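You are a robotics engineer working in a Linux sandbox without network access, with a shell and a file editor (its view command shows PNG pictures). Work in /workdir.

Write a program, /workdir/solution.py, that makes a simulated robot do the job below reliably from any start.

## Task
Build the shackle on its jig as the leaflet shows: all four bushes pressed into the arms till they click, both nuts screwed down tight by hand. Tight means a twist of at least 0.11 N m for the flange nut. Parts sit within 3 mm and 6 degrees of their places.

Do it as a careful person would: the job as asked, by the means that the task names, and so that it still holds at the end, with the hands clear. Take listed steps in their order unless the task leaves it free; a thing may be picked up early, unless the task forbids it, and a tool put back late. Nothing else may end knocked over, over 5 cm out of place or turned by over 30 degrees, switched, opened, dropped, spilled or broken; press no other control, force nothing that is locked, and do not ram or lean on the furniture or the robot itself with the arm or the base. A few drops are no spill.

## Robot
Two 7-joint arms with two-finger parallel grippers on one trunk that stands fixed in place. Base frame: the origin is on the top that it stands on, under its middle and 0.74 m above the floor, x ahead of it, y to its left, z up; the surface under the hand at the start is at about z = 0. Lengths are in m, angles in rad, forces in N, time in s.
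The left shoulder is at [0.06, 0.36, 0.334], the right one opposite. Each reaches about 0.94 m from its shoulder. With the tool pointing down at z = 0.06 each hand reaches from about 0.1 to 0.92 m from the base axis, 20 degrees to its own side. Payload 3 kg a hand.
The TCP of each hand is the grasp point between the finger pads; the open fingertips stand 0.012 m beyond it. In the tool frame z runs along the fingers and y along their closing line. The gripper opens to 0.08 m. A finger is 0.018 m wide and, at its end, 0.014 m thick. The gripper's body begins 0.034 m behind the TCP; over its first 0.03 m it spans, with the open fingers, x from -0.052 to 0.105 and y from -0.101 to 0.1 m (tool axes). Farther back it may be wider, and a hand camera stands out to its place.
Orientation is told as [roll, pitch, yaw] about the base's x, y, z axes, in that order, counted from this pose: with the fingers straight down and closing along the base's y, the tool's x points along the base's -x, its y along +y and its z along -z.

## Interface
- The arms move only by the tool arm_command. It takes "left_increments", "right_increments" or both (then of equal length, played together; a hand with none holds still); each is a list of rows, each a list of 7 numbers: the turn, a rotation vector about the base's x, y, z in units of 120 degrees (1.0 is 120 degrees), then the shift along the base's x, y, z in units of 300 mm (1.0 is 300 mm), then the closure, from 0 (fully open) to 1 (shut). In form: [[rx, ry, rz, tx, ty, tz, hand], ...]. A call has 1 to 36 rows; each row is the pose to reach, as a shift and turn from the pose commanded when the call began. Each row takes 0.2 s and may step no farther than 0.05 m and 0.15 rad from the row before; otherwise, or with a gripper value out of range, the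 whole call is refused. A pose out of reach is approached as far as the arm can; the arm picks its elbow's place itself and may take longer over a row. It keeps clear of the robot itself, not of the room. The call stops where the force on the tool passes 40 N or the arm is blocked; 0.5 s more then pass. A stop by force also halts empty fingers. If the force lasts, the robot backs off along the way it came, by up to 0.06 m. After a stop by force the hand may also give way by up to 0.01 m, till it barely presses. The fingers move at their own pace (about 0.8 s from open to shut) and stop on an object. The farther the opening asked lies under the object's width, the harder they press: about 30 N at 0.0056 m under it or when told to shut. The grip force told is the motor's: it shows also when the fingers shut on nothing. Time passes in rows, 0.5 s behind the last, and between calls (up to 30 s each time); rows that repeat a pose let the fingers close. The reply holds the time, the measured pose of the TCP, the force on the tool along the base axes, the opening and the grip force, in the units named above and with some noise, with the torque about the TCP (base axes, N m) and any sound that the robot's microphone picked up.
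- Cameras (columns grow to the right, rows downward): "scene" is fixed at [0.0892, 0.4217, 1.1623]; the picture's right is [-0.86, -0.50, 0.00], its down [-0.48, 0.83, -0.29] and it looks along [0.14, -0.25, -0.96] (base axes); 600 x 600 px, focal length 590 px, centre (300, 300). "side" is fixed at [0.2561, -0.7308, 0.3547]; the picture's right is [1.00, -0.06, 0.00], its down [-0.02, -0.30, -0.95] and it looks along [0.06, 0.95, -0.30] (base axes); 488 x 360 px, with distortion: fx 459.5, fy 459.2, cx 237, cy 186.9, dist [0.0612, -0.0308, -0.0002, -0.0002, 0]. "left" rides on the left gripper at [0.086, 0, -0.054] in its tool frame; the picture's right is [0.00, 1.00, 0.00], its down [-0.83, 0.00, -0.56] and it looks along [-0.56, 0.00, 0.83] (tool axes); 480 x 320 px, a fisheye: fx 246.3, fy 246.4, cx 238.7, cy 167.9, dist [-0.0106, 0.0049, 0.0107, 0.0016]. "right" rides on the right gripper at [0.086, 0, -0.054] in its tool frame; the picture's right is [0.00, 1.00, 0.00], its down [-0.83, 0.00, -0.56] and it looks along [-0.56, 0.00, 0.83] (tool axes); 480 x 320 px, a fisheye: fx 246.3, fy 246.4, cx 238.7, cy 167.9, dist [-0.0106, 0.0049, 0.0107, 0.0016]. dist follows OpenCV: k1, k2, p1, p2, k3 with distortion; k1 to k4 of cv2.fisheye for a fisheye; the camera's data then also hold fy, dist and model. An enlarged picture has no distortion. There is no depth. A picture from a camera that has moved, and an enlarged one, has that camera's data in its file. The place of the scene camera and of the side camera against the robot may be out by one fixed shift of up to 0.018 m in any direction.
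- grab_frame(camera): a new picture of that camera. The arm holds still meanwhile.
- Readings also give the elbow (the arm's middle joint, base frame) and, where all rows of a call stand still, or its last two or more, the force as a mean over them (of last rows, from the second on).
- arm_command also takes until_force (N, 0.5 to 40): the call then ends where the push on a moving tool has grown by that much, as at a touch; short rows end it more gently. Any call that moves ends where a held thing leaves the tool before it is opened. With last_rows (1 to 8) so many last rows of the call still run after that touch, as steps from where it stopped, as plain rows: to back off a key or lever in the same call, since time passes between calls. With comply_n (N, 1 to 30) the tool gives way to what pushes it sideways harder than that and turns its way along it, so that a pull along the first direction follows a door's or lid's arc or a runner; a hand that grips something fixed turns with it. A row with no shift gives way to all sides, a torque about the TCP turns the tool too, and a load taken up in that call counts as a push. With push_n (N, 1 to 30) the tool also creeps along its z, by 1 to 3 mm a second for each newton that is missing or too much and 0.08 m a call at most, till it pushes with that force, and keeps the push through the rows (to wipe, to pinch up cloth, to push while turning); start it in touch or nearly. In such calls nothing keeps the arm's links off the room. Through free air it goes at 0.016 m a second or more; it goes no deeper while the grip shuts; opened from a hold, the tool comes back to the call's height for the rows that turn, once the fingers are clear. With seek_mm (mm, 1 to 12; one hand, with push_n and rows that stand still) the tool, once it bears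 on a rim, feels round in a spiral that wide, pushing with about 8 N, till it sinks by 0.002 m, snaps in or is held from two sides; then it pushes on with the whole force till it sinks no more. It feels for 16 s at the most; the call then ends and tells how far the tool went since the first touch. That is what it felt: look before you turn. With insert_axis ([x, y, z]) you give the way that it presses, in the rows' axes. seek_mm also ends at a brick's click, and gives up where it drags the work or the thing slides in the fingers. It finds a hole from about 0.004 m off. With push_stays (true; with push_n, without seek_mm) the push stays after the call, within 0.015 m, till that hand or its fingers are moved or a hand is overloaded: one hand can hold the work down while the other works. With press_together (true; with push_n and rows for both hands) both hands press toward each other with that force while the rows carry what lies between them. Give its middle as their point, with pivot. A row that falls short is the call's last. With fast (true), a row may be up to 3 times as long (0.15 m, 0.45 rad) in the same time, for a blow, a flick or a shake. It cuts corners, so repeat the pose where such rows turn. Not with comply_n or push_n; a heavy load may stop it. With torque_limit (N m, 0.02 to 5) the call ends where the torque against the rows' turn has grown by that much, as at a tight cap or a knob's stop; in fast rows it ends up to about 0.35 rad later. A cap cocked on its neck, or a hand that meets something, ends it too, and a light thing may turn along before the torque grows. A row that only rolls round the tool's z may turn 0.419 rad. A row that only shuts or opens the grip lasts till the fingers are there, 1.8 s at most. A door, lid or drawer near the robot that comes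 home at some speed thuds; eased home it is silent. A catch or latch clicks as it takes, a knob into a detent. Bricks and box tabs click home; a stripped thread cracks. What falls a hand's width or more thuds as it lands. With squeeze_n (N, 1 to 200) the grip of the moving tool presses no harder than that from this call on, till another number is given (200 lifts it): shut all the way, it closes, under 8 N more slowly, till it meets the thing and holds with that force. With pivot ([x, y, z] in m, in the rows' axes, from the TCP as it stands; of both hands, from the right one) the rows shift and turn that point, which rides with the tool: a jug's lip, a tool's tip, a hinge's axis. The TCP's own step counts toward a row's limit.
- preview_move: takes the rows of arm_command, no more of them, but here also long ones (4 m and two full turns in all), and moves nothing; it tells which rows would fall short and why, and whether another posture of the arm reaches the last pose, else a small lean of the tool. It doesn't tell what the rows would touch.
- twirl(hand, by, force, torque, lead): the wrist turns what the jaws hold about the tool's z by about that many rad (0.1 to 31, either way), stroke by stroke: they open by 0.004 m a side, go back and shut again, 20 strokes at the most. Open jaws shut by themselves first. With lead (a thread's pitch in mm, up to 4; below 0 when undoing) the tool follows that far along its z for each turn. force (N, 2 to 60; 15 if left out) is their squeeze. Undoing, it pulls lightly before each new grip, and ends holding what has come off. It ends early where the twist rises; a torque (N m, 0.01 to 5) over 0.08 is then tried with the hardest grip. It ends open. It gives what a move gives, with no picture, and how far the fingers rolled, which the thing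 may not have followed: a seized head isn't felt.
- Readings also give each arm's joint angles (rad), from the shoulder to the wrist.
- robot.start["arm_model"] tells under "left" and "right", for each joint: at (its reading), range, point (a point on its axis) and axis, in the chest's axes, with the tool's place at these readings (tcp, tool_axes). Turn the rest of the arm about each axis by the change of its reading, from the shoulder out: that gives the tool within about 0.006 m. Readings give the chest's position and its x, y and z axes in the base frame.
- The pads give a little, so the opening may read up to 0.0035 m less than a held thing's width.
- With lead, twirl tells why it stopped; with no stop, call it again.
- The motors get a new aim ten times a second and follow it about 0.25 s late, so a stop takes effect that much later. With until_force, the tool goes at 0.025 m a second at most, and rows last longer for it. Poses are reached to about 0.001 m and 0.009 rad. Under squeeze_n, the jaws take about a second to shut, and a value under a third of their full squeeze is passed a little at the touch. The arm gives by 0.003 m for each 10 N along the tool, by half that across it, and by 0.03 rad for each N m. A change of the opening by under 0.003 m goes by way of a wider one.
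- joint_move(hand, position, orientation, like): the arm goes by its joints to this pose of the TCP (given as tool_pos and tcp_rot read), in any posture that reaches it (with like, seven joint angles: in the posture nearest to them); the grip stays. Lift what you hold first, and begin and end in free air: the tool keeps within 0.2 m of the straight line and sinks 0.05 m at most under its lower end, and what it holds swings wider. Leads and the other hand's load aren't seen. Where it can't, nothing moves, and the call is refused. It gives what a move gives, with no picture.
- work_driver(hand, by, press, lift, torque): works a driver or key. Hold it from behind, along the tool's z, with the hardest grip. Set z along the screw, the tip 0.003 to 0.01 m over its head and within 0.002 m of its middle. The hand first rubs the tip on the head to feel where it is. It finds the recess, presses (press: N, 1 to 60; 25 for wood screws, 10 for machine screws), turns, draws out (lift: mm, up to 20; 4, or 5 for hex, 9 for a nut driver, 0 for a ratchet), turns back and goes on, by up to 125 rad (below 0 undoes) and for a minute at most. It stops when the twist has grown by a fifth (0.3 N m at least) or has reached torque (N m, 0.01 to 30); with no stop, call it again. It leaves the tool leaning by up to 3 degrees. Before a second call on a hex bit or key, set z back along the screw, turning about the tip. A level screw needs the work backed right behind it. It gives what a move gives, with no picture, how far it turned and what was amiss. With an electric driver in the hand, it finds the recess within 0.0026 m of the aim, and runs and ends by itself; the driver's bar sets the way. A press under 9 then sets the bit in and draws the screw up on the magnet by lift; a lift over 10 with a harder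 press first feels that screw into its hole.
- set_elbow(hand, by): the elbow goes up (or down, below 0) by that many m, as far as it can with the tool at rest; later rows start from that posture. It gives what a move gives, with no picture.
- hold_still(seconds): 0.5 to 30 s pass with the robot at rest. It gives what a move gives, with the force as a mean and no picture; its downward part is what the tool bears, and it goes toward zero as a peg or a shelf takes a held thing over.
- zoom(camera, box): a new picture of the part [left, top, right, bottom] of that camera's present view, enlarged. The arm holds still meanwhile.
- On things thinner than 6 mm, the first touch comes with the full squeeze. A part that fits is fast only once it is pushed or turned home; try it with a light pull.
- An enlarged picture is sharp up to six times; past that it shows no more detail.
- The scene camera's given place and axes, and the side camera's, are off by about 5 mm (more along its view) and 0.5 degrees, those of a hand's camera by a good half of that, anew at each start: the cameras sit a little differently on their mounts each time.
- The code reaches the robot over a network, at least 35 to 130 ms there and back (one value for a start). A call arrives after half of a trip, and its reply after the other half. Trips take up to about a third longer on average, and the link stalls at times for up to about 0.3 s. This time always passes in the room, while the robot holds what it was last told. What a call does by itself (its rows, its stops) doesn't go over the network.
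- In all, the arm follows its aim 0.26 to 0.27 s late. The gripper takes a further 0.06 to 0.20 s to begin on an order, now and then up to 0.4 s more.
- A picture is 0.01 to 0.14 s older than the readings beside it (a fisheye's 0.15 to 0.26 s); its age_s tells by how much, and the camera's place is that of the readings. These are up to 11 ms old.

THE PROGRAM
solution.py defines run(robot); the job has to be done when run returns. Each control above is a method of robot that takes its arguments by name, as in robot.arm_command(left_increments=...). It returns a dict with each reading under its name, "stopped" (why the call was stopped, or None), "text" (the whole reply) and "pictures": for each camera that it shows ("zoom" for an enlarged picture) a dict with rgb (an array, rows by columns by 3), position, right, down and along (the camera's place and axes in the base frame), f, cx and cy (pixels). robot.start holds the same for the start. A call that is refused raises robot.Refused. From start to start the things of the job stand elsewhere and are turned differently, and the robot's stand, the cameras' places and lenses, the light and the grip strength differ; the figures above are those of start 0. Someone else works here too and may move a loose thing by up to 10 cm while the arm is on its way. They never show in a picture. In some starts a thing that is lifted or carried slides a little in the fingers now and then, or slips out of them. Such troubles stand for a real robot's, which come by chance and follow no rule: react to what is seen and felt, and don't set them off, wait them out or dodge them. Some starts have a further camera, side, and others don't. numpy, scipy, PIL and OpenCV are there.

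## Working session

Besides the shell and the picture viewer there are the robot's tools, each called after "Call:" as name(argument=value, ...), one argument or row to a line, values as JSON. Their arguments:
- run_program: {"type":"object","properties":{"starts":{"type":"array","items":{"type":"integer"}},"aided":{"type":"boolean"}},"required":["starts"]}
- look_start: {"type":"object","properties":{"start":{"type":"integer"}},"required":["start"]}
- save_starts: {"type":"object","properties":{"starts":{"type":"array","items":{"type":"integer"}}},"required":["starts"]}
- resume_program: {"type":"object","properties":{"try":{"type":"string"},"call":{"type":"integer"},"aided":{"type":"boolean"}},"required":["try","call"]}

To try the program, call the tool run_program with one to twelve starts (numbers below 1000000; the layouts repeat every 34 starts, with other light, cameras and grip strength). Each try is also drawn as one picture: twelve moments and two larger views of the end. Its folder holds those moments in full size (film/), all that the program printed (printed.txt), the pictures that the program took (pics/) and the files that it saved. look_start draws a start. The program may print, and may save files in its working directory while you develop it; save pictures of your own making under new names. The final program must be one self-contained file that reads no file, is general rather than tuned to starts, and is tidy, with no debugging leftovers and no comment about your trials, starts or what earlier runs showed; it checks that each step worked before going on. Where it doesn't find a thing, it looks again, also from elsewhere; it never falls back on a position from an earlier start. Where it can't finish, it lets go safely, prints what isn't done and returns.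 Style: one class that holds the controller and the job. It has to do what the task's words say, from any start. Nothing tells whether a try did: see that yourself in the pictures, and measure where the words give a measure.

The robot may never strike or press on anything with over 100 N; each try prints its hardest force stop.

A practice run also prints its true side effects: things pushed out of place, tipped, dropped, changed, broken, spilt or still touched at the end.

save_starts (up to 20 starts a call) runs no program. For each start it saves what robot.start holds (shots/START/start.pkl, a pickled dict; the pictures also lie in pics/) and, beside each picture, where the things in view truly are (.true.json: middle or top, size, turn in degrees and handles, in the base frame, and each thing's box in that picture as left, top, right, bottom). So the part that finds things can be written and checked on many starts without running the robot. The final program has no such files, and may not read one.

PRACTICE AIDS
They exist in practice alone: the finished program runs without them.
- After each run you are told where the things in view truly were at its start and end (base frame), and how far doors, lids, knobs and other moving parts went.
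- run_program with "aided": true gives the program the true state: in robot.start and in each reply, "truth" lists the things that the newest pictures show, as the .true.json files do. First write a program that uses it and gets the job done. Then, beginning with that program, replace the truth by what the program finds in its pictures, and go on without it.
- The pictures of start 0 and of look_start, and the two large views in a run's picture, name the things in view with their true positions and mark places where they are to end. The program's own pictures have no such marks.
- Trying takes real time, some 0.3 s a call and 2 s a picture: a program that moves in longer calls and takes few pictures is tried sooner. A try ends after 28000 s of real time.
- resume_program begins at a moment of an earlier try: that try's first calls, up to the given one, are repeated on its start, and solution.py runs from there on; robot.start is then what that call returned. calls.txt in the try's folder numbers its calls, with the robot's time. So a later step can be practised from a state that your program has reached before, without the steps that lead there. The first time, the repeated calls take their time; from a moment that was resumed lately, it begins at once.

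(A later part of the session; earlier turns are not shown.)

```bash
cd /workdir && cat src/b_vision.py
```

```text
# ---------------------------------------------------------------- edges in pictures

RAY = np.r_[0.6:12:0.7, 12:110:2.4].astype('f4')


def project(picture, points):
    """The pixels of points given in the camera's frame."""
    return points[..., :2] / np.maximum(points[..., 2:], 1) * picture.f + picture.centre


def sample(image, pixels):
    grid = np.clip(pixels, -9, 9999).astype('f4').reshape(-1, pixels.shape[-2], 2)
    return cv2.remap(image, grid, None, cv2.INTER_LINEAR).reshape(pixels.shape[:-1] + image.shape[2:])


def find_edges(picture, without_hand=True):
    """Gives a picture its edge field (normals at doubled angle) and its crests.

    Its mask is 0 where the hand hides the view, 1 where a known thing explains it and 2 elsewhere.
    """
    image = cv2.GaussianBlur(np.log(picture.rgb.astype('f4') + 25), (0, 0), 1)
    across, down = (cv2.Sobel(image, cv2.CV_32F, *order) / 8 for order in ((1, 0), (0, 1)))
    field = np.dstack([(across * across - down * down).sum(2), 2 * (across * down).sum(2)])
    strength = np.sqrt(norm(field, axis=2, keepdims=True))
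    picture.faint = 0.006 + 2 * float(np.median(strength))
    picture.field = field / (strength + 1e-6)
    angle = np.arctan2(field[..., 1], field[..., 0]) / 2
    pixels, normals = np.indices(angle.shape, 'f4')[::-1].transpose(1, 2, 0), np.dstack([np.cos(angle), np.sin(angle)])
    strength = strength[..., 0]
    picture.crest = (strength >= sample(strength, pixels + normals)) & (strength > sample(strength, pixels - normals))
    picture.free = np.pad(np.full(np.subtract(field.shape[:2], 6), 2, 'u1'), 3)
    blank(picture, (fingers(picture.width) + HAND_BODY[:1]) * without_hand, picture.tool, 0)
    return picture


def blank(picture, solids, pose, mark=1, filled=True):
    """Takes solids, or only their rims, out of what a picture is searched for."""
    placed, mask = inv(picture.camera) @ pose, np.full_like(picture.free, 2)
    for solid in solids:
        rims = [np.c_[corners(solid), [z] * solid.sides] if solid.sides else rim(solid, z, solid.a / 3)[:, :3]
                for z in (solid.low, solid.high)]
        rims = np.clip(project(picture, carry(placed, rims)), -9999, 9999).round().astype('i4')
        if filled:
            rims = [cv2.convexHull(np.vstack(rims))]
            cv2.fillConvexPoly(mask, rims[0], mark)
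        cv2.polylines(mask, list(rims), True, mark, 4 if filled else 2)
    picture.free = np.minimum(picture.free, mask)
    picture.field[mask < 2] = 0
    picture.sharp = None


def explain(pictures, thing):
    """Takes a known thing out of the pictures; of a plate only the rim, as parts may lie on it."""
    model, plates = SHAPES[thing.kind], int(thing.kind in PLATES)
    for picture in pictures:
        blank(picture, model.solids[:plates], thing.pose, filled=False)
        blank(picture, [*model.solids[plates:], *model.marks], thing.pose)


def ridges(picture, blur):
    """The crests of the edge field, strong and faint ones alike, each widened by that many pixels."""
    strength = np.hypot(picture.field[..., 0], picture.field[..., 1])
    field = picture.field * (picture.crest * strength / (strength * strength + picture.faint ** 2))[..., None]
    return cv2.GaussianBlur(field, (0, 0), blur) * np.float32(2.5 * blur)


def outline(model, picture, placed):
    """The model's edge points that a picture shows, with the model placed so in the camera's frame."""
    eye, edges = inv(placed)[:3, 3], [model.edges]
    for solid in model.solids:
        if not solid.sides and not solid.hole:
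            way = eye[:2] - (solid.x, solid.y)
            for side in (-1, 1):
                angle = np.arctan2(way[1], way[0]) + side * np.arccos(min(1, solid.a / (norm(way) + 1e-6)))
                spot = (solid.x + solid.a * np.cos(angle), solid.y + solid.a * np.sin(angle))
                edges.append(line((*spot, solid.low), (*spot, solid.high), model.step))
    edges = np.vstack(edges)
    edges = edges[sample(picture.free, project(picture, carry(placed, edges[:, :3]))) > 0]
    rays = eye - edges[:, :3]
    rays /= norm(rays, axis=1, keepdims=True)
    steep = np.abs((rays * edges[:, 3:]).sum(1)) < 0.93
    points, rays = edges[steep, None, :3].astype('f4'), rays[steep, None].astype('f4')
    return edges[steep][(distance(model.solids, points + RAY[:, None] * rays) > -0.3).all(1)]


def trace(picture, edges, placed):
    """Pixels and unit normals of edge points, for one pose in the camera's frame or a stack of them."""
    axes, origin = np.swapaxes(placed[..., :3, :3], -1, -2), placed[..., None, :3, 3]
    pixels = project(picture, edges[:, :3] @ axes + origin)
    along = project(picture, (edges[:, :3] + 0.1 * edges[:, 3:]) @ axes + origin) - pixels
    return pixels, along[..., ::-1] * (-1, 1) / (norm(along, axis=-1, keepdims=True) + 1e-9)


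def response(field, pixels, normals):
    """How strongly the field shows edges with these normals at these pixels."""
    found, u, v = sample(field, pixels), normals[..., 0], normals[..., 1]
    return found[..., 0] * (u * u - v * v) + found[..., 1] * 2 * u * v


def match(picture, pixels, normals, reach):
    """For each point, how far along its normal the likeliest edge lies, and how clear that edge is."""
    step = max(0.5, reach / 30)
    offsets = step * np.arange(-np.ceil(reach / step) - 1, np.ceil(reach / step) + 2)
    profile = np.maximum(0, response(picture.field, pixels[:, None] + offsets[:, None] * normals[:, None],
                                     normals[:, None]))
    before, here, after = profile[:, :-2], profile[:, 1:-1], profile[:, 2:]
    clear = here / (here + picture.faint) * ((here >= before) & (here > after)) * np.exp(-(offsets[1:-1] / reach) ** 2)
    best = np.arange(len(pixels)), clear.argmax(1)
    bend = np.minimum(before[best] - 2 * here[best] + after[best], -1e-9)
    return offsets[1:-1][best[1]] + step * np.clip((before[best] - after[best]) / (2 * bend), -0.5, 0.5), clear[best]


def fit(kinds, pictures, place, spread, reaches, start=0):
    """Fits things, one for each picture, to the edges of the pictures.

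    place(values) gives the thing's pose in each camera's frame; the values are expected to lie within
    spread of zero. Edges are sought within each of the reaches in turn. Returns the values.
    """
    spread = np.array(spread, float)
    values, unit = start + 0 * spread, np.eye(len(spread))
    for count, reach in enumerate(reaches):
        poses = place(values)
        varied = [place(values + 1e-3 * spread * row) for row in unit]
        if count % 3 == 0:
            outlines = [outline(SHAPES[kind], picture, pose) for kind, picture, pose in zip(kinds, pictures, poses)]
        rows = []
        for i, (picture, edges) in enumerate(zip(pictures, outlines)):
            if len(edges) > 5:
                wide = max(1.6, reach * picture.f / max(poses[i][2, 3], 50))
                pixels, normals = trace(picture, edges, poses[i])
                moved = np.array([project(picture, carry(each[i], edges[:, :3])) for each in varied]) - pixels
                offsets, clear = match(picture, pixels, normals, wide)
                rows.append(np.c_[offsets, clear, np.full(len(edges), wide), (moved * normals).sum(2).T * 1e3])
        if not rows:
            break
        rows = np.vstack(rows)
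        offsets, clear, wide, effect = rows[:, 0], rows[:, 1], rows[:, 2], rows[:, 3:]
        step = np.zeros(len(values))
        for tight in (1, 2, 3, 3):
            weight = clear / (1 + ((effect @ step - offsets) * tight / wide) ** 2) ** 2 / wide ** 2
            step = np.linalg.solve(effect.T @ (weight[:, None] * effect) + unit,
                                   effect.T @ (weight * offsets) - values / spread)
        values = values + step * spread
    return values


def clearness(kind, pose, pictures):
    """How clearly the pictures show a thing at a pose, from 0 to about 1: by its outline, a nut also by its brass."""
    total, count = 0, len(SHAPES[kind].edges) / 3
    for picture in pictures:
        placed = inv(picture.camera) @ pose
        edges = outline(SHAPES[kind], picture, placed)
        if len(edges) > 5:
            if picture.sharp is None:
                picture.sharp = ridges(picture, max(1.1, 0.35 * picture.f / max(placed[2, 3], 80)))
            pixels, normals = trace(picture, edges, placed)
            total += np.minimum(1, response(picture.sharp, pixels, normals)).sum()
            count += sample(picture.free, pixels).sum() / 2
            if kind == 'nut':
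                red, _, blue = sample(picture.rgb, pixels).T
                total += 0.3 * (blue < 0.45 * red).sum() - 0.08 * len(edges)
    return total / count


def refine(kind, pose, pictures, spread, reaches, pivot=None):
    """Fits a thing's pose, which may shift along and turn about the pivot's axes by about the spread."""
    pivot = shift(*carry(pose, middle(kind))) if pivot is None else pivot
    views, rest = [inv(picture.camera) @ pivot for picture in pictures], inv(pivot) @ pose

    def place(values):
        moved = nudge(values) @ rest
        return [view @ moved for view in views]

    pose = pivot @ nudge(fit([kind] * len(pictures), pictures, place, spread, reaches)) @ rest
    return Record(kind=kind, pose=pose, clear=clearness(kind, pose, pictures))


def search(kind, pose, pictures, trials, blur):
    """The one among trial poses, all near that pose, whose outline the pictures bear out best."""
    scores = np.zeros(len(trials))
    for picture in pictures:
        view = inv(picture.camera)
        edges = outline(SHAPES[kind], picture, view @ pose)
        if len(edges) > 5:
            field = ridges(picture, max(0.7, blur * picture.f / (view @ pose)[2, 3]))
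            edges = edges[::1 + len(edges) // 150]
            scores += response(field, *trace(picture, edges, view @ np.array(trials))).mean(1)
    return trials[scores.argmax()]


def fit_grip(kind, grasp, pictures):
    """The grasp that pictures from the holding hand show, though the part may have slid, and how clearly."""
    hand = pictures[0].tool
    seen, steps = hand @ inv(grasp), np.arange(-8, 8.1, 0.8)
    slides = [hand @ shift(x, 0, z) @ turn('y', angle) @ inv(grasp)
              for x, z, angle in product(steps, steps, radians(range(-12, 13, 3)))]

    def fitted(pose, play, reaches=(2, 1.5, 1, 0.7, 0.5, 0.4, 0.3)):
        return refine(kind, pose, pictures, (play, 0.4, play / 2, 0.004, 0.02 * play, 0.004), reaches, hand)

    stayed, slid = fitted(seen, 1), fitted(search(kind, seen, pictures, slides, 0.6), 10)
    depths = [(inv(pictures[0].camera) @ each.pose @ (*middle(kind), 1))[2] for each in (stayed, slid)]
    best = slid if slid.clear > max(0.26, (1.06 + 0.03 * np.ptp(depths)) * stayed.clear) else stayed
    if kind == 'bolt':
        best = max((fitted(best.pose @ turn('z', angle), 0.5, (0.8, 0.6, 0.4)) for angle in radians(range(-30, 30, 3))),
                   key=attrgetter('clear'))
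    return inv(best.pose) @ hand, best.clear


def fit_mounts(jig, pictures, overview):
    """How the cameras sit on the hands and where the jig is.

    The pictures show the jig's two sockets in turn; those of the overview show the finger pads too.
    """
    sockets = np.array([(x, 0, SOCKET_TOP, 1) for x in ENDS] * (len(pictures) // 2))
    seen = [inv(picture.camera) @ search('jig', jig, [picture], shifted(jig, 16, 1.3), 0.9) for picture in pictures]
    spread = np.r_[5, 5, 0.01, 1e-5, 1e-5, 0.02, (3, 3, 6, 0.005, 0.005, 0.005) * 2]
    pictures = pictures + showing(overview, jig[:3, 3], 0)
    pads = [(find_edges(Record(**vars(picture)), False), np.diag((1, side, 1, 1)) @ shift(y=picture.width / 2))
            for picture, side in product(overview, (-1, 1))
            if showing([picture], carry(picture.tool, (0, side * picture.width / 2, 0)), -5)]

    def mounts(values):
        return {hand: MOUNT @ nudge(row) for hand, row in zip(SIDES, values[6:].reshape(2, 6))}

    def place(values):
        mount, pose = mounts(values), jig @ nudge(values[:6])
        return ([inv(picture.tool @ mount[picture.hand]) @ pose for picture in pictures]
                + [inv(mount[picture.hand]) @ pad for picture, pad in pads])

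    def misses(scaled):
        ours, theirs = (np.einsum('nij,nj->ni', poses[:len(seen)], sockets) for poses in (place(scaled * spread), seen))
        return np.r_[500 * (ours[:, :2] / ours[:, 2:3] - theirs[:, :2] / theirs[:, 2:3]).ravel(), scaled]

    values, kinds = least_squares(misses, 0 * spread, loss='soft_l1').x * spread, ['jig'] * len(pictures)
    values = fit(kinds, pictures, place, spread, (3, 2.5, 2, 1.5, 1), values)
    values = fit(kinds + ['pad'] * len(pads), pictures + [picture for picture, _ in pads], place, spread,
                 (3, 2.5, 2, 1.5, 1, 1, 0.7, 0.5, 0.5), values)
    return mounts(values), jig @ nudge(values[:6])


def shifted(pose, reach, step):
    """The pose at all places of a level grid round it."""
    steps = np.arange(-reach, reach + step / 2, step)
    return [shift(x, y) @ pose for x, y in product(steps, steps)]


def showing(pictures, point, radius):
    """Those of the pictures that show something within that radius of a point."""
    def shows(picture):
        local = carry(inv(picture.camera), point)
        return local[2] > 0 and np.abs(project(picture, local) - 240).max() < 240 + radius * picture.f / local[2]
    return [picture for picture in pictures if shows(picture)]


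# ---------------------------------------------------------------- searching the table

FLAT = (3, 3, 1e-3, 1e-5, 1e-5, 0.2)
LOOSE = (3, 3, 3, 0.1, 0.1, 0.2)
CELL, LEVEL, BORDER = 2, 4, 110
AREA = np.array(((20, -700), (620, 700)))


def edge_maps(pictures):
    """From pictures taken straight down: gives, for a level and one of 8 directions, a map of its edges."""
    size = (AREA[1] - AREA[0]) // CELL + 2 * BORDER
    sources, maps = [], {}
    for picture in pictures:
        shrink = picture.camera[2, 3] / picture.f / CELL
        angle = 2 * np.arctan2(picture.camera[1, 0], picture.camera[0, 0])
        mixing = np.array(((np.cos(angle), np.sin(angle)), (np.sin(angle), -np.cos(angle))), 'f4')
        layers = np.dstack([ridges(picture, 0.7 / shrink) @ mixing, picture.free / np.float32(2)])
        sources.append((picture, shrink, cv2.resize(layers, None, fx=shrink, fy=shrink, interpolation=cv2.INTER_AREA)))

    def level_maps(level):
        total = np.zeros((*size, 3), 'f4')
        grid = np.array(((0, CELL, AREA[0, 0] - CELL * BORDER), (CELL, 0, AREA[0, 1] - CELL * BORDER),
                         (0, 0, level * LEVEL), (0, 0, 1)), float)
        for picture, shrink, layers in sources:
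            u, v = (picture.centre + 0.5) * shrink - 0.5
            warp = np.array(((picture.f * shrink, 0, u), (0, picture.f * shrink, v), (0, 0, 1)))
            warp = warp @ inv(picture.camera)[:3] @ grid
            ends = np.array(list(product((0, len(layers)), (0, len(layers)), (1,)))) @ inv(warp).T
            ends = np.clip(ends[:, :2] / ends[:, 2:], 0, size[::-1]).astype(int)
            (left, top), (right, bottom) = ends.min(0), ends.max(0)
            if left < right and top < bottom:
                total[top:bottom, left:right] += cv2.warpPerspective(
                    layers, warp @ ((1, 0, left), (0, 1, top), (0, 0, 1)), (right - left, bottom - top),
                    flags=cv2.INTER_LINEAR | cv2.WARP_INVERSE_MAP)
        u, v = (100 * total[..., i] / (total[..., 2] + 0.3) for i in (0, 1))
        return [np.clip(cv2.addWeighted(u, np.cos(a), v, np.sin(a), 0), -30, 90).astype('i1')
                for a in np.arange(8) * pi / 4]

    def get(level, direction):
        if level not in maps:
            maps[level] = level_maps(level)
        return maps[level][direction]

    return get


def top_edges(kind, rest):
    """The edges that a thing resting so shows from above, in the axes of its support."""
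    overhead = Record(f=1, centre=np.array((2, 2)), free=np.ones((5, 5), 'u1'))
    edges = outline(SHAPES[kind], overhead, inv(shift(z=3000) @ DOWN) @ rest)
    edges = np.c_[carry(rest, edges[:, :3]), edges[:, 3:] @ rest[:3, :3].T]
    taken = np.unique(np.round(edges[:, :2] / SHAPES[kind].step), axis=0, return_inverse=True)[1].ravel()
    order = np.argsort(-edges[:, 2], kind='stable')
    edges = edges[np.sort(order[np.unique(taken[order], return_index=True)[1]])]
    edges = edges[edges[:, 2] < 108]
    return edges[np.linspace(0, len(edges) - 1, min(len(edges), 90)).astype(int)]


def scan(maps, kind, rest, heights, yaws, count):
    """The likeliest poses, each with its score, of a thing that rests so on one of the heights."""
    size = (AREA[1] - AREA[0]) // CELL
    edges, poses = top_edges(kind, rest), []
    best, which = np.zeros(size, 'i2'), np.zeros(size, 'i2')
    for height, yaw in product(heights, yaws):
        pose = shift(z=height) @ turn('z', yaw)
        points = np.round(carry(pose, edges[:, :3]) / (CELL, CELL, LEVEL)).astype(int) + (BORDER, BORDER, 0)
        directions = np.round((np.arctan2(edges[:, 4], edges[:, 3]) + yaw + pi / 2) * 8 / pi).astype(int) % 8
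        total = np.zeros(size, 'i2')
        for (i, j, level), direction in zip(points, directions):
            total += maps(level, direction)[i:i + size[0], j:j + size[1]]
        which[total > best] = len(poses)
        best = np.maximum(best, total)
        poses.append(pose @ rest)
    peaks = np.argwhere((best == cv2.dilate(best, np.ones((11, 11), 'u1'))) & (best > 0))
    peaks = peaks[np.argsort(-best[tuple(peaks.T)])[:count]]
    return [(best[i, j] / 100 / len(edges), shift(*(AREA[0] + CELL * np.array((i, j)))) @ poses[which[i, j]])
            for i, j in peaks]


def resting(kind, axis='y', degrees=0):
    """The pose of a part that is tipped so far and lies on a level top, with its middle over the origin."""
    pose = turn(axis, radians(degrees)) @ shift(*-middle(kind))
    return shift(z=-carry(pose, SHAPES[kind].skin)[:, 2].min()) @ pose


def rest(kind, axis, degrees, heights, span, step, spread=FLAT):
    return Record(kind=kind, pose=resting(kind, axis, degrees), heights=heights, spread=spread,
                  yaws=radians(np.arange(0, span, step)))


KIT = {'bolt': 2, 'arm': 2, 'bush': 4, 'spacer': 1, 'nut': 2}
PLATES = ('jig', 'bolt board', 'spacer board')
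TOPS = (0, PLATE)
LONG_PARTS = [rest('arm', 'y', 0, (0, PLATE, 20), 180, 3), rest('spacer', 'y', 0, TOPS, 180, 3, LOOSE),
              rest('spacer', 'y', 7, (0,), 360, 3, LOOSE)]
ROUND_PARTS = [rest('bolt', 'y', 0, TOPS, 60, 15), rest('bush', 'y', 0, TOPS, 1, 1), rest('bush', 'y', 180, TOPS, 1, 1),
               rest('nut', 'y', 0, TOPS, 60, 10), rest('nut', 'y', 180, TOPS, 60, 15)]
TIPPED_PARTS = ([rest('bolt', 'y', 95, TOPS, 360, 4, LOOSE), rest('arm', 'y', 7, TOPS, 360, 3, LOOSE),
                 rest('arm', 'x', 90, TOPS, 180, 3, LOOSE), rest('spacer', 'x', 90, TOPS, 180, 3, LOOSE)]
                + [rest('bush', 'y', degrees, TOPS, 360, 15, LOOSE) for degrees in (35, 66, 90, 145)]
                + [rest('nut', 'y', degrees, TOPS, 360, 15, LOOSE) for degrees in (45, 105, 140)])


def lies_at_rest(kind, pose, things):
    """Whether a part touches the table or one of the things without reaching into any."""
    points = carry(pose, SHAPES[kind].skin)
    room = np.minimum(gaps(points, things), distance(ROBOT, points) + 12)
    return -4 < room.min() < 3.5 and (room < -1.5).mean() < 0.08


def find_parts(pictures, known, wanted):
    """Finds up to so many parts of each kind among the known things, the clearest first."""
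    found, wanted = [], dict(wanted)
    for picture in pictures:
        blank(picture, ROBOT, np.eye(4))
    for thing in known:
        explain(pictures, thing)
    for rests, least in ((LONG_PARTS, 0.36), (ROUND_PARTS, 0.36), (LONG_PARTS + ROUND_PARTS + TIPPED_PARTS, 0.15)):
        maps, offers = edge_maps(pictures), []
        for way in (each for each in rests if wanted.get(each.kind)):
            poses = [pose for _, pose in scan(maps, way.kind, way.pose, way.heights, way.yaws, 24)
                     if lies_at_rest(way.kind, pose, known + found)]
            for pose in poses[:wanted[way.kind] + 3]:
                views = showing(pictures, carry(pose, middle(way.kind)), 25)
                offers.append((refine(way.kind, pose, views, way.spread, (3, 2, 1.5, 1, 1)), views))
        for offer, views in sorted(offers, key=lambda pair: -pair[0].clear):
            if (offer.clear > least and wanted[offer.kind] and lies_at_rest(offer.kind, offer.pose, known + found)
                    and clearness(offer.kind, offer.pose, views) > 0.85 * offer.clear):
                wanted[offer.kind] -= 1
                found.append(offer)
                explain(pictures, offer)
    return found
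```

```bash
cd /workdir; cat dv.py sh.py r3.py tru.py; ls runs | tail -30; df -h /workdir | tail -1
```

```text
import sys,pickle,time,glob,os
exec(''.join(open(f).read() for f in sorted(glob.glob('/workdir/src/[a-e]_*.py'))))
from tru import truth
np.set_printoptions(precision=2,suppress=True,linewidth=170)
def load(f):
    L=[Record(**p) for p in pickle.load(open(f,'rb'))]
    for p in L: find_edges(p)
    return L
def draw(p,things,S=480,crop=None):
    im=p.rgb[:,:,::-1].copy(); k=S/480
    im=cv2.resize(im,None,fx=k,fy=k,interpolation=cv2.INTER_CUBIC)
    for t in things:
        T=inv(p.camera)@t.pose; E=outline(SHAPES[t.kind],p,T)
        for u,v in (project(p,carry(T,E[:,:3]))+.5)*k-.5:
            cv2.circle(im,(int(u*16),int(v*16)),12,(0,255,0) if t.kind!='nut' else (255,0,255),-1,cv2.LINE_AA,4)
    return im
def grid(ims,n,f='/workdir/v/a.png'):
    while len(ims)%n: ims.append(0*ims[0])
    cv2.imwrite(f,np.vstack([np.hstack(ims[i:i+n]) for i in range(0,len(ims),n)]))
def yaw(T): return np.degrees(np.arctan2(T[1,0],T[0,0]))
def pic(run,n):
    d=pickle.load(open(f'/workdir/runs/{run}/pic{n}.pkl','rb')); p=Record(**d); p.rgb=cv2.imdecode(p.png,1); find_edges(p); p.things=[Record(**t) for t in p.things]; return p
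def state(run,n):
    b=ShackleBuilder(Record(start=pickle.load(open('/workdir/shots/8/start.pkl','rb')))); vars(b).update(pickle.load(open(f'/workdir/runs/{run}/state{n}.pkl','rb'))); return b
# sh.py run:n[r] ...  (r = raw, no overlay)
from dv import *
ims=[]; S=int(sys.argv[1]); cols=int(sys.argv[2])
for a in sys.argv[3:]:
    if ':' in a: run,a=a.split(':')
    p=pic(run,a.rstrip('r')); im=draw(p,[] if a[-1]=='r' else [t for t in p.things if t.kind in KIT or t.kind=='jig'],S); cv2.putText(im,a,(3,14),0,.5,(0,0,255)); ims.append(im)
grid(ims,cols)
from dv import *
def why(b,part):
    ob=b.obstacles(part); ways=grips(part.kind,part.pose)
    for h in SIDES:
        pts=np.vstack([ob[1],SHOULDERS[OTHER[h]]]); W=[(g,part.pose@g.grasp) for g in ways]; W=[(g,p) for g,p in W if p[2,2]<-.45]
        R=np.array([hand_room(p,g.width+SLACK,ob[0],pts) for g,p in W]); ok=[w for w,r in zip(W,R) if r>0]
        print(h,len(W),'room ok',len(ok),end=' ')
        if not ok: print(); continue
        A,S0=b.postures(h,[p for g,p in ok]); _,S1=b.postures(h,[p@shift(z=-100) for g,p in ok]); S=np.maximum(S0,S1)
        G=np.array([b.arm_gap(h,a,pts) for a in A]); print('reach',np.isfinite(S).sum(),'strain<3',(S<3).sum(),'gap',((S<3)&(G>0)).sum())
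        for i in np.argsort(S)[:3]: print('   ',A[i],S0[i].round(1),S1[i].round(1),G[i].round(),'tilt',np.degrees(lean(ok[i][1]@DOWN)).round(),'axis',ok[i][1][:3,2],'w',ok[i][0].width)
if __name__=='__main__':
  for a in sys.argv[1:]:
    run,n,k=a.split(':'); b=state(run,n); print(b.links['left']['range'].T)
    for p in b.things:
        if p.kind==k and b.loose(p) and p.pose[0,3]<200: print(a,p.pose[:3,3]); why(b,p)
import json,glob
def truth(s):
    T={}
    for k in (s%34,s%34+34):
      for f in glob.glob(f'/workdir/shots/{k}/pics/*.true.json'):
        for t in json.load(open(f))['things']:
            if not any(n==t['name'] and sum(abs(a-b) for a,b in zip(c,t['centre']))<.005 for n,c in T): T[(t['name'],tuple(t['centre']))]=t
    return list(T.values())
011_start3
011_start34
011_start35
011_start6
011_start7
012_start28
012_start8
013_start8
014_start8
015_start8
016_start8
017_start8
018_start8
019_start8
020_start8
021_start8
022_start8
023_start8
024_start8
025_start8
026_start20
026_start3
026_start8
027_start8
028_start1
028_start2
028_start20
028_start28
028_start33
028_start8
/dev/vda        252G  3.3G   78G   5% /
```

```bash
cd /workdir && for r in runs/02[3-8]_*; do grep -n -B5 "left the tool" $r/texts.txt 2>/dev/null | grep -v preview | cut -c1-190 | sed "s|^|${r#runs/} |"; done | head -70
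```

```text
028_start1 145-198 arm_command {'left_increments': 2} 283.9 left [ 356.4 -216.    76.7] [0.2, 0.2, -0.2] 0.0324 
028_start1 146-199 arm_command {'left_increments': 8, 'until_force': 6} 286.1 left [ 356.9 -215.    37.5] [0.9, -0.1, 0.6] 0.0324 
028_start1 147-200 arm_command {'left_increments': 2} 287.3 left [ 356.8 -215.    37.5] [-0.3, 0.6, 0.5] 0.0229 
028_start1 148-201 arm_command {'left_increments': 4} 288.7 left [ 356.9 -216.5   83.3] [-0.5, 0.1, -1.2] 0.0 
028_start1 150:203 arm_command {'left_increments': 15} 289.7 left [ 358.2 -216.4   82.6] [0.7, 0.4, 0.3] 0.0 stopped in row 1 (left hand): the held thing left the tool; the commanded pose is now the me
028_start1 --
028_start1 293-387 hold_still {'seconds': 0.5} 572.9 right [359.1 300.5  76.8] [0.1, -0.1, -0.3] 0.0319 
028_start1 294-389 arm_command {'right_increments': 8, 'until_force': 6} 575.9 right [359.1 302.4  37.4] [-0.6, -0.1, 0.4] 0.0319 
028_start1 295-390 arm_command {'right_increments': 2} 577.1 right [359.4 302.6  37.2] [0.3, 0.0, 0.6] 0.0228 
028_start1 296-391 arm_command {'right_increments': 4} 578.5 right [359.6 303.   80.6] [0.4, -0.7, 0.3] 0.0012 
028_start1 298:393 arm_command {'right_increments': 36} 580.2 right [360.1 303.7  81.8] [0.0, -0.2, 1.6] 0.0002 stopped in row 1 (right hand): the held thing left the tool; the commanded pose is now th
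028_start1 --
028_start1 363-487 hold_still {'seconds': 0.5} 704.8 right [ 138.6 -817.5  402.9] [1.0, 0.4, -0.1] 0.0318 
028_start1 364-489 arm_command {'left_increments': 8, 'until_force': 6} 712.3 left [140.4 457.1  16.8] [0.5, 1.0, 0.6] 0.0399 
028_start1 365-490 arm_command {'left_increments': 2} 713.7 left [140.3 457.   16.7] [0.4, -0.5, 1.0] 0.0282 
028_start1 366-491 arm_command {'left_increments': 4} 715.0 left [140.5 457.7  62.4] [-0.3, -0.3, -0.1] 0.0282 
028_start1 368:493 arm_command {'left_increments': 26} 720.2 left [374.1 266.4 185.5] [-0.3, 0.7, -0.7] 0.0003 heard: thud ; stopped in row 17 (left hand): the held thing left the tool; the commanded p
028_start2 82-127 hold_still {'seconds': 0.5} 180.7 right [ 140.6 -819.4  398.3] [0.0, 0.2, 0.6] 0.0802 
028_start2 83-129 arm_command {'left_increments': 8, 'until_force': 6} 183.9 left [ 440.7 -104.9   65.5] [0.2, 0.5, 0.5] 0.0221 
028_start2 84-130 arm_command {'left_increments': 2} 185.2 left [ 440.7 -105.    65.5] [-0.2, 1.2, 0.6] 0.0113 
028_start2 85-131 arm_command {'left_increments': 4} 186.6 left [ 440.6 -104.8  110. ] [0.0, -0.8, -0.4] 0.0113 
028_start2 87:133 arm_command {'left_increments': 14} 189.4 left [ 354.1 -132.2  112. ] [-0.5, 0.0, 0.5] 0.0 stopped in row 9 (left hand): the held thing left the tool; the commanded pose is now the me
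028_start28 215-270 arm_command {'right_increments': 23} 529.4 right [298.3  62.4 121.8] [-0.4, 0.3, -0.2] 0.0221 
028_start28 216-271 arm_command {'right_increments': 9, 'until_force': 7} 531.9 right [299.2  62.4 113. ] [-0.4, 0.7, -1.7] 0.0221 
028_start28 217-272 arm_command {'right_increments': 14, 'until_force': 7} 535.2 right [299.4  61.7  55.7] [-0.6, -0.8, -0.2] 0.0221 stopped in row 14 (right hand): the force on the tool changed by as m
028_start28 218-273 arm_command {'right_increments': 23} 540.4 right [300.5  59.3 122.1] [-0.5, -0.7, -0.6] 0.022 
028_start28 219-274 arm_command {'right_increments': 10, 'until_force': 7} 543.2 right [300.6  60.3 113.3] [-0.3, 1.1, -2.1] 0.022 
028_start28 220:275 arm_command {'right_increments': 14, 'until_force': 7} 545.0 right [300.7  60.2  88.2] [0.3, 0.3, 0.8] 0.0 stopped in row 7 (right hand): the held thing left the tool; the commanded 
028_start8 286-359 hold_still {'seconds': 0.5} 623.6 right [ 141.2 -820.5  400.7] [0.0, 1.1, 0.2] 0.0147 
028_start8 287-361 arm_command {'left_increments': 8, 'until_force': 6} 634.0 left [203.2 585.2  35.1] [0.4, 0.1, 0.3] 0.0404 
028_start8 288-362 arm_command {'left_increments': 2} 635.2 left [203.2 585.2  35.1] [-0.4, -0.2, 0.2] 0.0291 
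028_start8 289-363 arm_command {'left_increments': 4} 636.6 left [204.3 584.7  80.3] [-0.2, -0.6, -0.2] 0.0291 
028_start8 291:365 arm_command {'left_increments': 19} 641.3 left [306.2 270.2 156.3] [-0.2, -0.5, -0.1] 0.0 heard: thud ; stopped in row 17 (left hand): the held thing left the tool; the commanded pos
028_start8 --
028_start8 447-607 arm_command {'right_increments': 2} 1118.2 right [435.8 297.   56.9] [0.0, 0.2, 0.3] 0.0298 
028_start8 448-608 arm_command {'right_increments': 8, 'until_force': 6} 1120.4 right [436.1 297.4  16. ] [0.6, 0.1, 0.7] 0.0298 
028_start8 449-609 arm_command {'right_increments': 2} 1121.8 right [436.1 297.4  16. ] [0.0, -0.6, 0.1] 0.0188 
028_start8 450-610 arm_command {'right_increments': 4} 1123.2 right [436.1 297.8  60.8] [-1.0, -0.2, -0.4] 0.0188 
028_start8 452:612 arm_command {'right_increments': 25} 1127.6 right [404.6 277.4 124.3] [-0.1, 0.8, -0.2] 0.0 stopped in row 17 (right hand): the held thing left the tool; the commanded pose is now th
```

```bash
cd /workdir && cut -c1-200 runs/028_start8/log.txt | tail -75; grep twirl runs/028_start1/texts.txt | cut -c1-700
```

```text
right_finger_force: 0.0
right_joint angles: [0.983, 0.389, 0.14, 2.192, -0.091, 0.56, -0.812]
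right_elbow: [0.1593, -0.1895, 0.5957]
chest position: [-0.0003, 0.0001, 0.334]
chest axes: [[1.0, 0.0, 0.0], [0.0, 1.0, 0.0], [0.0, 0.0, 1.0]]
fingers rolled: 0.716
strokes: 2
stopped: the twist at the wrist rose to the torque asked for
#598 t1108 c0.3 inspect nut [299.73 144.52  90.01] lean0.0 yaw84.9 d[-0.29 -0.2   0.01] clear0.67
checkpoint 598
#598 t1108 c0.8 plan_pick right w19 tilt0 rel0 cost1.01
#602 t1113 c0.2 inspect nut [435.66 297.49  -0.01] lean0.0 yaw-0.1 d[-0.47 -0.41 -0.01] clear0.68
#602 t1113 c0.5 plan_pick right w19 tilt0 rel0 cost0.17
#606 t1116 c0.2 inspect nut [435.6  297.49  -0.01] lean0.0 yaw-0.9 d[-0.06  0.   -0.  ] clear0.79
#606 t1116 c0.8 plan_pick right w19 tilt0 rel0 cost0.17
#609 t1122 c0.0 close_on nut 18.8
checkpoint 610
#612 t1128 c0.4 put_on 
#612 TROUBLE the nut has slipped out of the fingers
#663 t1178 c2.2 find_loose_parts ji0:0.45 le63:0.32 sp0:0.50 bo0:0.44 ar0:0.38 sp0:0.27 ar0:0.36 bu0:0.47 bu0:0.49 bo0:0.46 bu0:0.50 bo0:0.45 nu0:0.53 bu0:0.50 nu0:0.56
#663 t1178 c0.5 plan_pick right w19 tilt0 rel0 cost1.01
#668 t1189 c0.2 inspect nut [462.54 283.25  -0.  ] lean0.0 yaw12.7 d[-0.15  0.82 -0.  ] clear0.68
#668 t1189 c0.6 plan_pick right w19 tilt0 rel0 cost0.18
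#673 t1194 c0.2 inspect nut [462.28 283.43  -0.02] lean0.0 yaw12.9 d[-0.26  0.19 -0.02] clear0.79
#673 t1194 c0.8 plan_pick right w19 tilt0 rel0 cost0.17
#676 t1199 c0.0 close_on nut 18.6
checkpoint 677
#681 t1206 c0.6 check_grip [-5.49  0.22  4.24] [-0.  -2.7 -0. ] clear0.51
peck [0 0 0] -3.1 [0.85 0.38] [ 1.  -0.3  4.4]
down [ 1.48 -0.26 10.2 ] [ 0.1 -0.9  1.8]
#687 t1214 c1.1 put_on 
checkpoint 687
twirl [-7.58 -2.38  7.48] .2975, 0.2495, 0.1163]
right_tcp_rot: [0.047, 0.016, 2.445]
right_ft_force: [0.1, 0.5, -0.4]
right_mean force: [-0.03, 0.3, 0.12]
right_wrist_torque: [0.0, -0.02, 0.0]
right_gripper_width: 0.0
right_finger_force: 13.9
right_joint angles: [0.499, 0.833, 0.827, 1.716, -0.716, 0.981, -0.831]
right_elbow: [0.2687, -0.1761, 0.5087]
chest position: [-0.0003, 0.0001, 0.334]
chest axes: [[1.0, 0.0, 0.0], [0.0, 1.0, 0.0], [0.0, 0.0, 1.0]]
fingers rolled: 1.745
strokes: 2
stopped: the grip shut on nothing
twirl [-7.58 -2.38  7.48] , 0.1163]
right_tcp_rot: [0.047, 0.016, 2.445]
right_ft_force: [0.1, -0.6, -0.3]
right_mean force: [-0.04, -0.14, 0.04]
right_wrist_torque: [-0.03, 0.03, 0.0]
right_gripper_width: 0.0
right_finger_force: 13.8
right_joint angles: [0.499, 0.833, 0.827, 1.716, -0.716, 0.981, -0.831]
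right_elbow: [0.2687, -0.1761, 0.5087]
chest position: [-0.0003, 0.0001, 0.334]
chest axes: [[1.0, 0.0, 0.0], [0.0, 1.0, 0.0], [0.0, 0.0, 1.0]]
fingers rolled: 0.0
strokes: 0
stopped: the jaws are shut, and hold nothing
twirl [-7.58 -2.38  7.48] 5, 0.1163]
right_tcp_rot: [0.047, 0.016, 2.445]
right_ft_force: [-0.4, 0.3, 0.0]
right_mean force: [0.02, -0.23, -0.04]
right_wrist_torque: [0.01, -0.01, 0.0]
right_gripper_width: 0.0
right_finger_force: 13.7
right_joint angles: [0.499, 0.833, 0.827, 1.716, -0.716, 0.981, -0.831]
right_elbow: [0.2687, -0.1761, 0.5087]
chest position: [-0.0003, 0.0001, 0.334]
chest axes: [[1.0, 0.0, 0.0], [0.0, 1.0, 0.0], [0.0, 0.0, 1.0]]
fingers rolled: 0.0
strokes: 0
stopped: the jaws are shut, and hold nothing
#694 t1242 c0.3 inspect nut [307.49 249.21 103.  ] lean180.0 yaw78.1 d[ 7.52 -5.51 -0.  ] clear0.28
657 twirl {'hand': 'right', 'by': 25, 'force': 15, 'torque': 0.18, 'lead': 1.75} 1065.7 right [250.3  -5.1 110.2] [-0.2, 0.3, -0.8] 0.0296 fingers rolled: 20.595 ; strokes: 7
658 twirl {'hand': 'right', 'by': 25, 'force': 15, 'torque': 0.18, 'lead': 1.75} 1140.9 right [249.8  -5.  105.7] [-0.2, 0.5, 0.2] 0.0298 fingers rolled: 16.93 ; strokes: 8 ; stopped: the twist at the wrist rose to the torque asked for
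659 twirl {'hand': 'right', 'by': 25, 'force': 15, 'torque': 0.18, 'lead': 1.75} 1174.9 right [249.9  -5.3 105.7] [-0.6, 0.2, -0.1] 0.0308 fingers rolled: 2.513 ; strokes: 5 ; stopped: the twist at the wrist rose to the torque asked for
```

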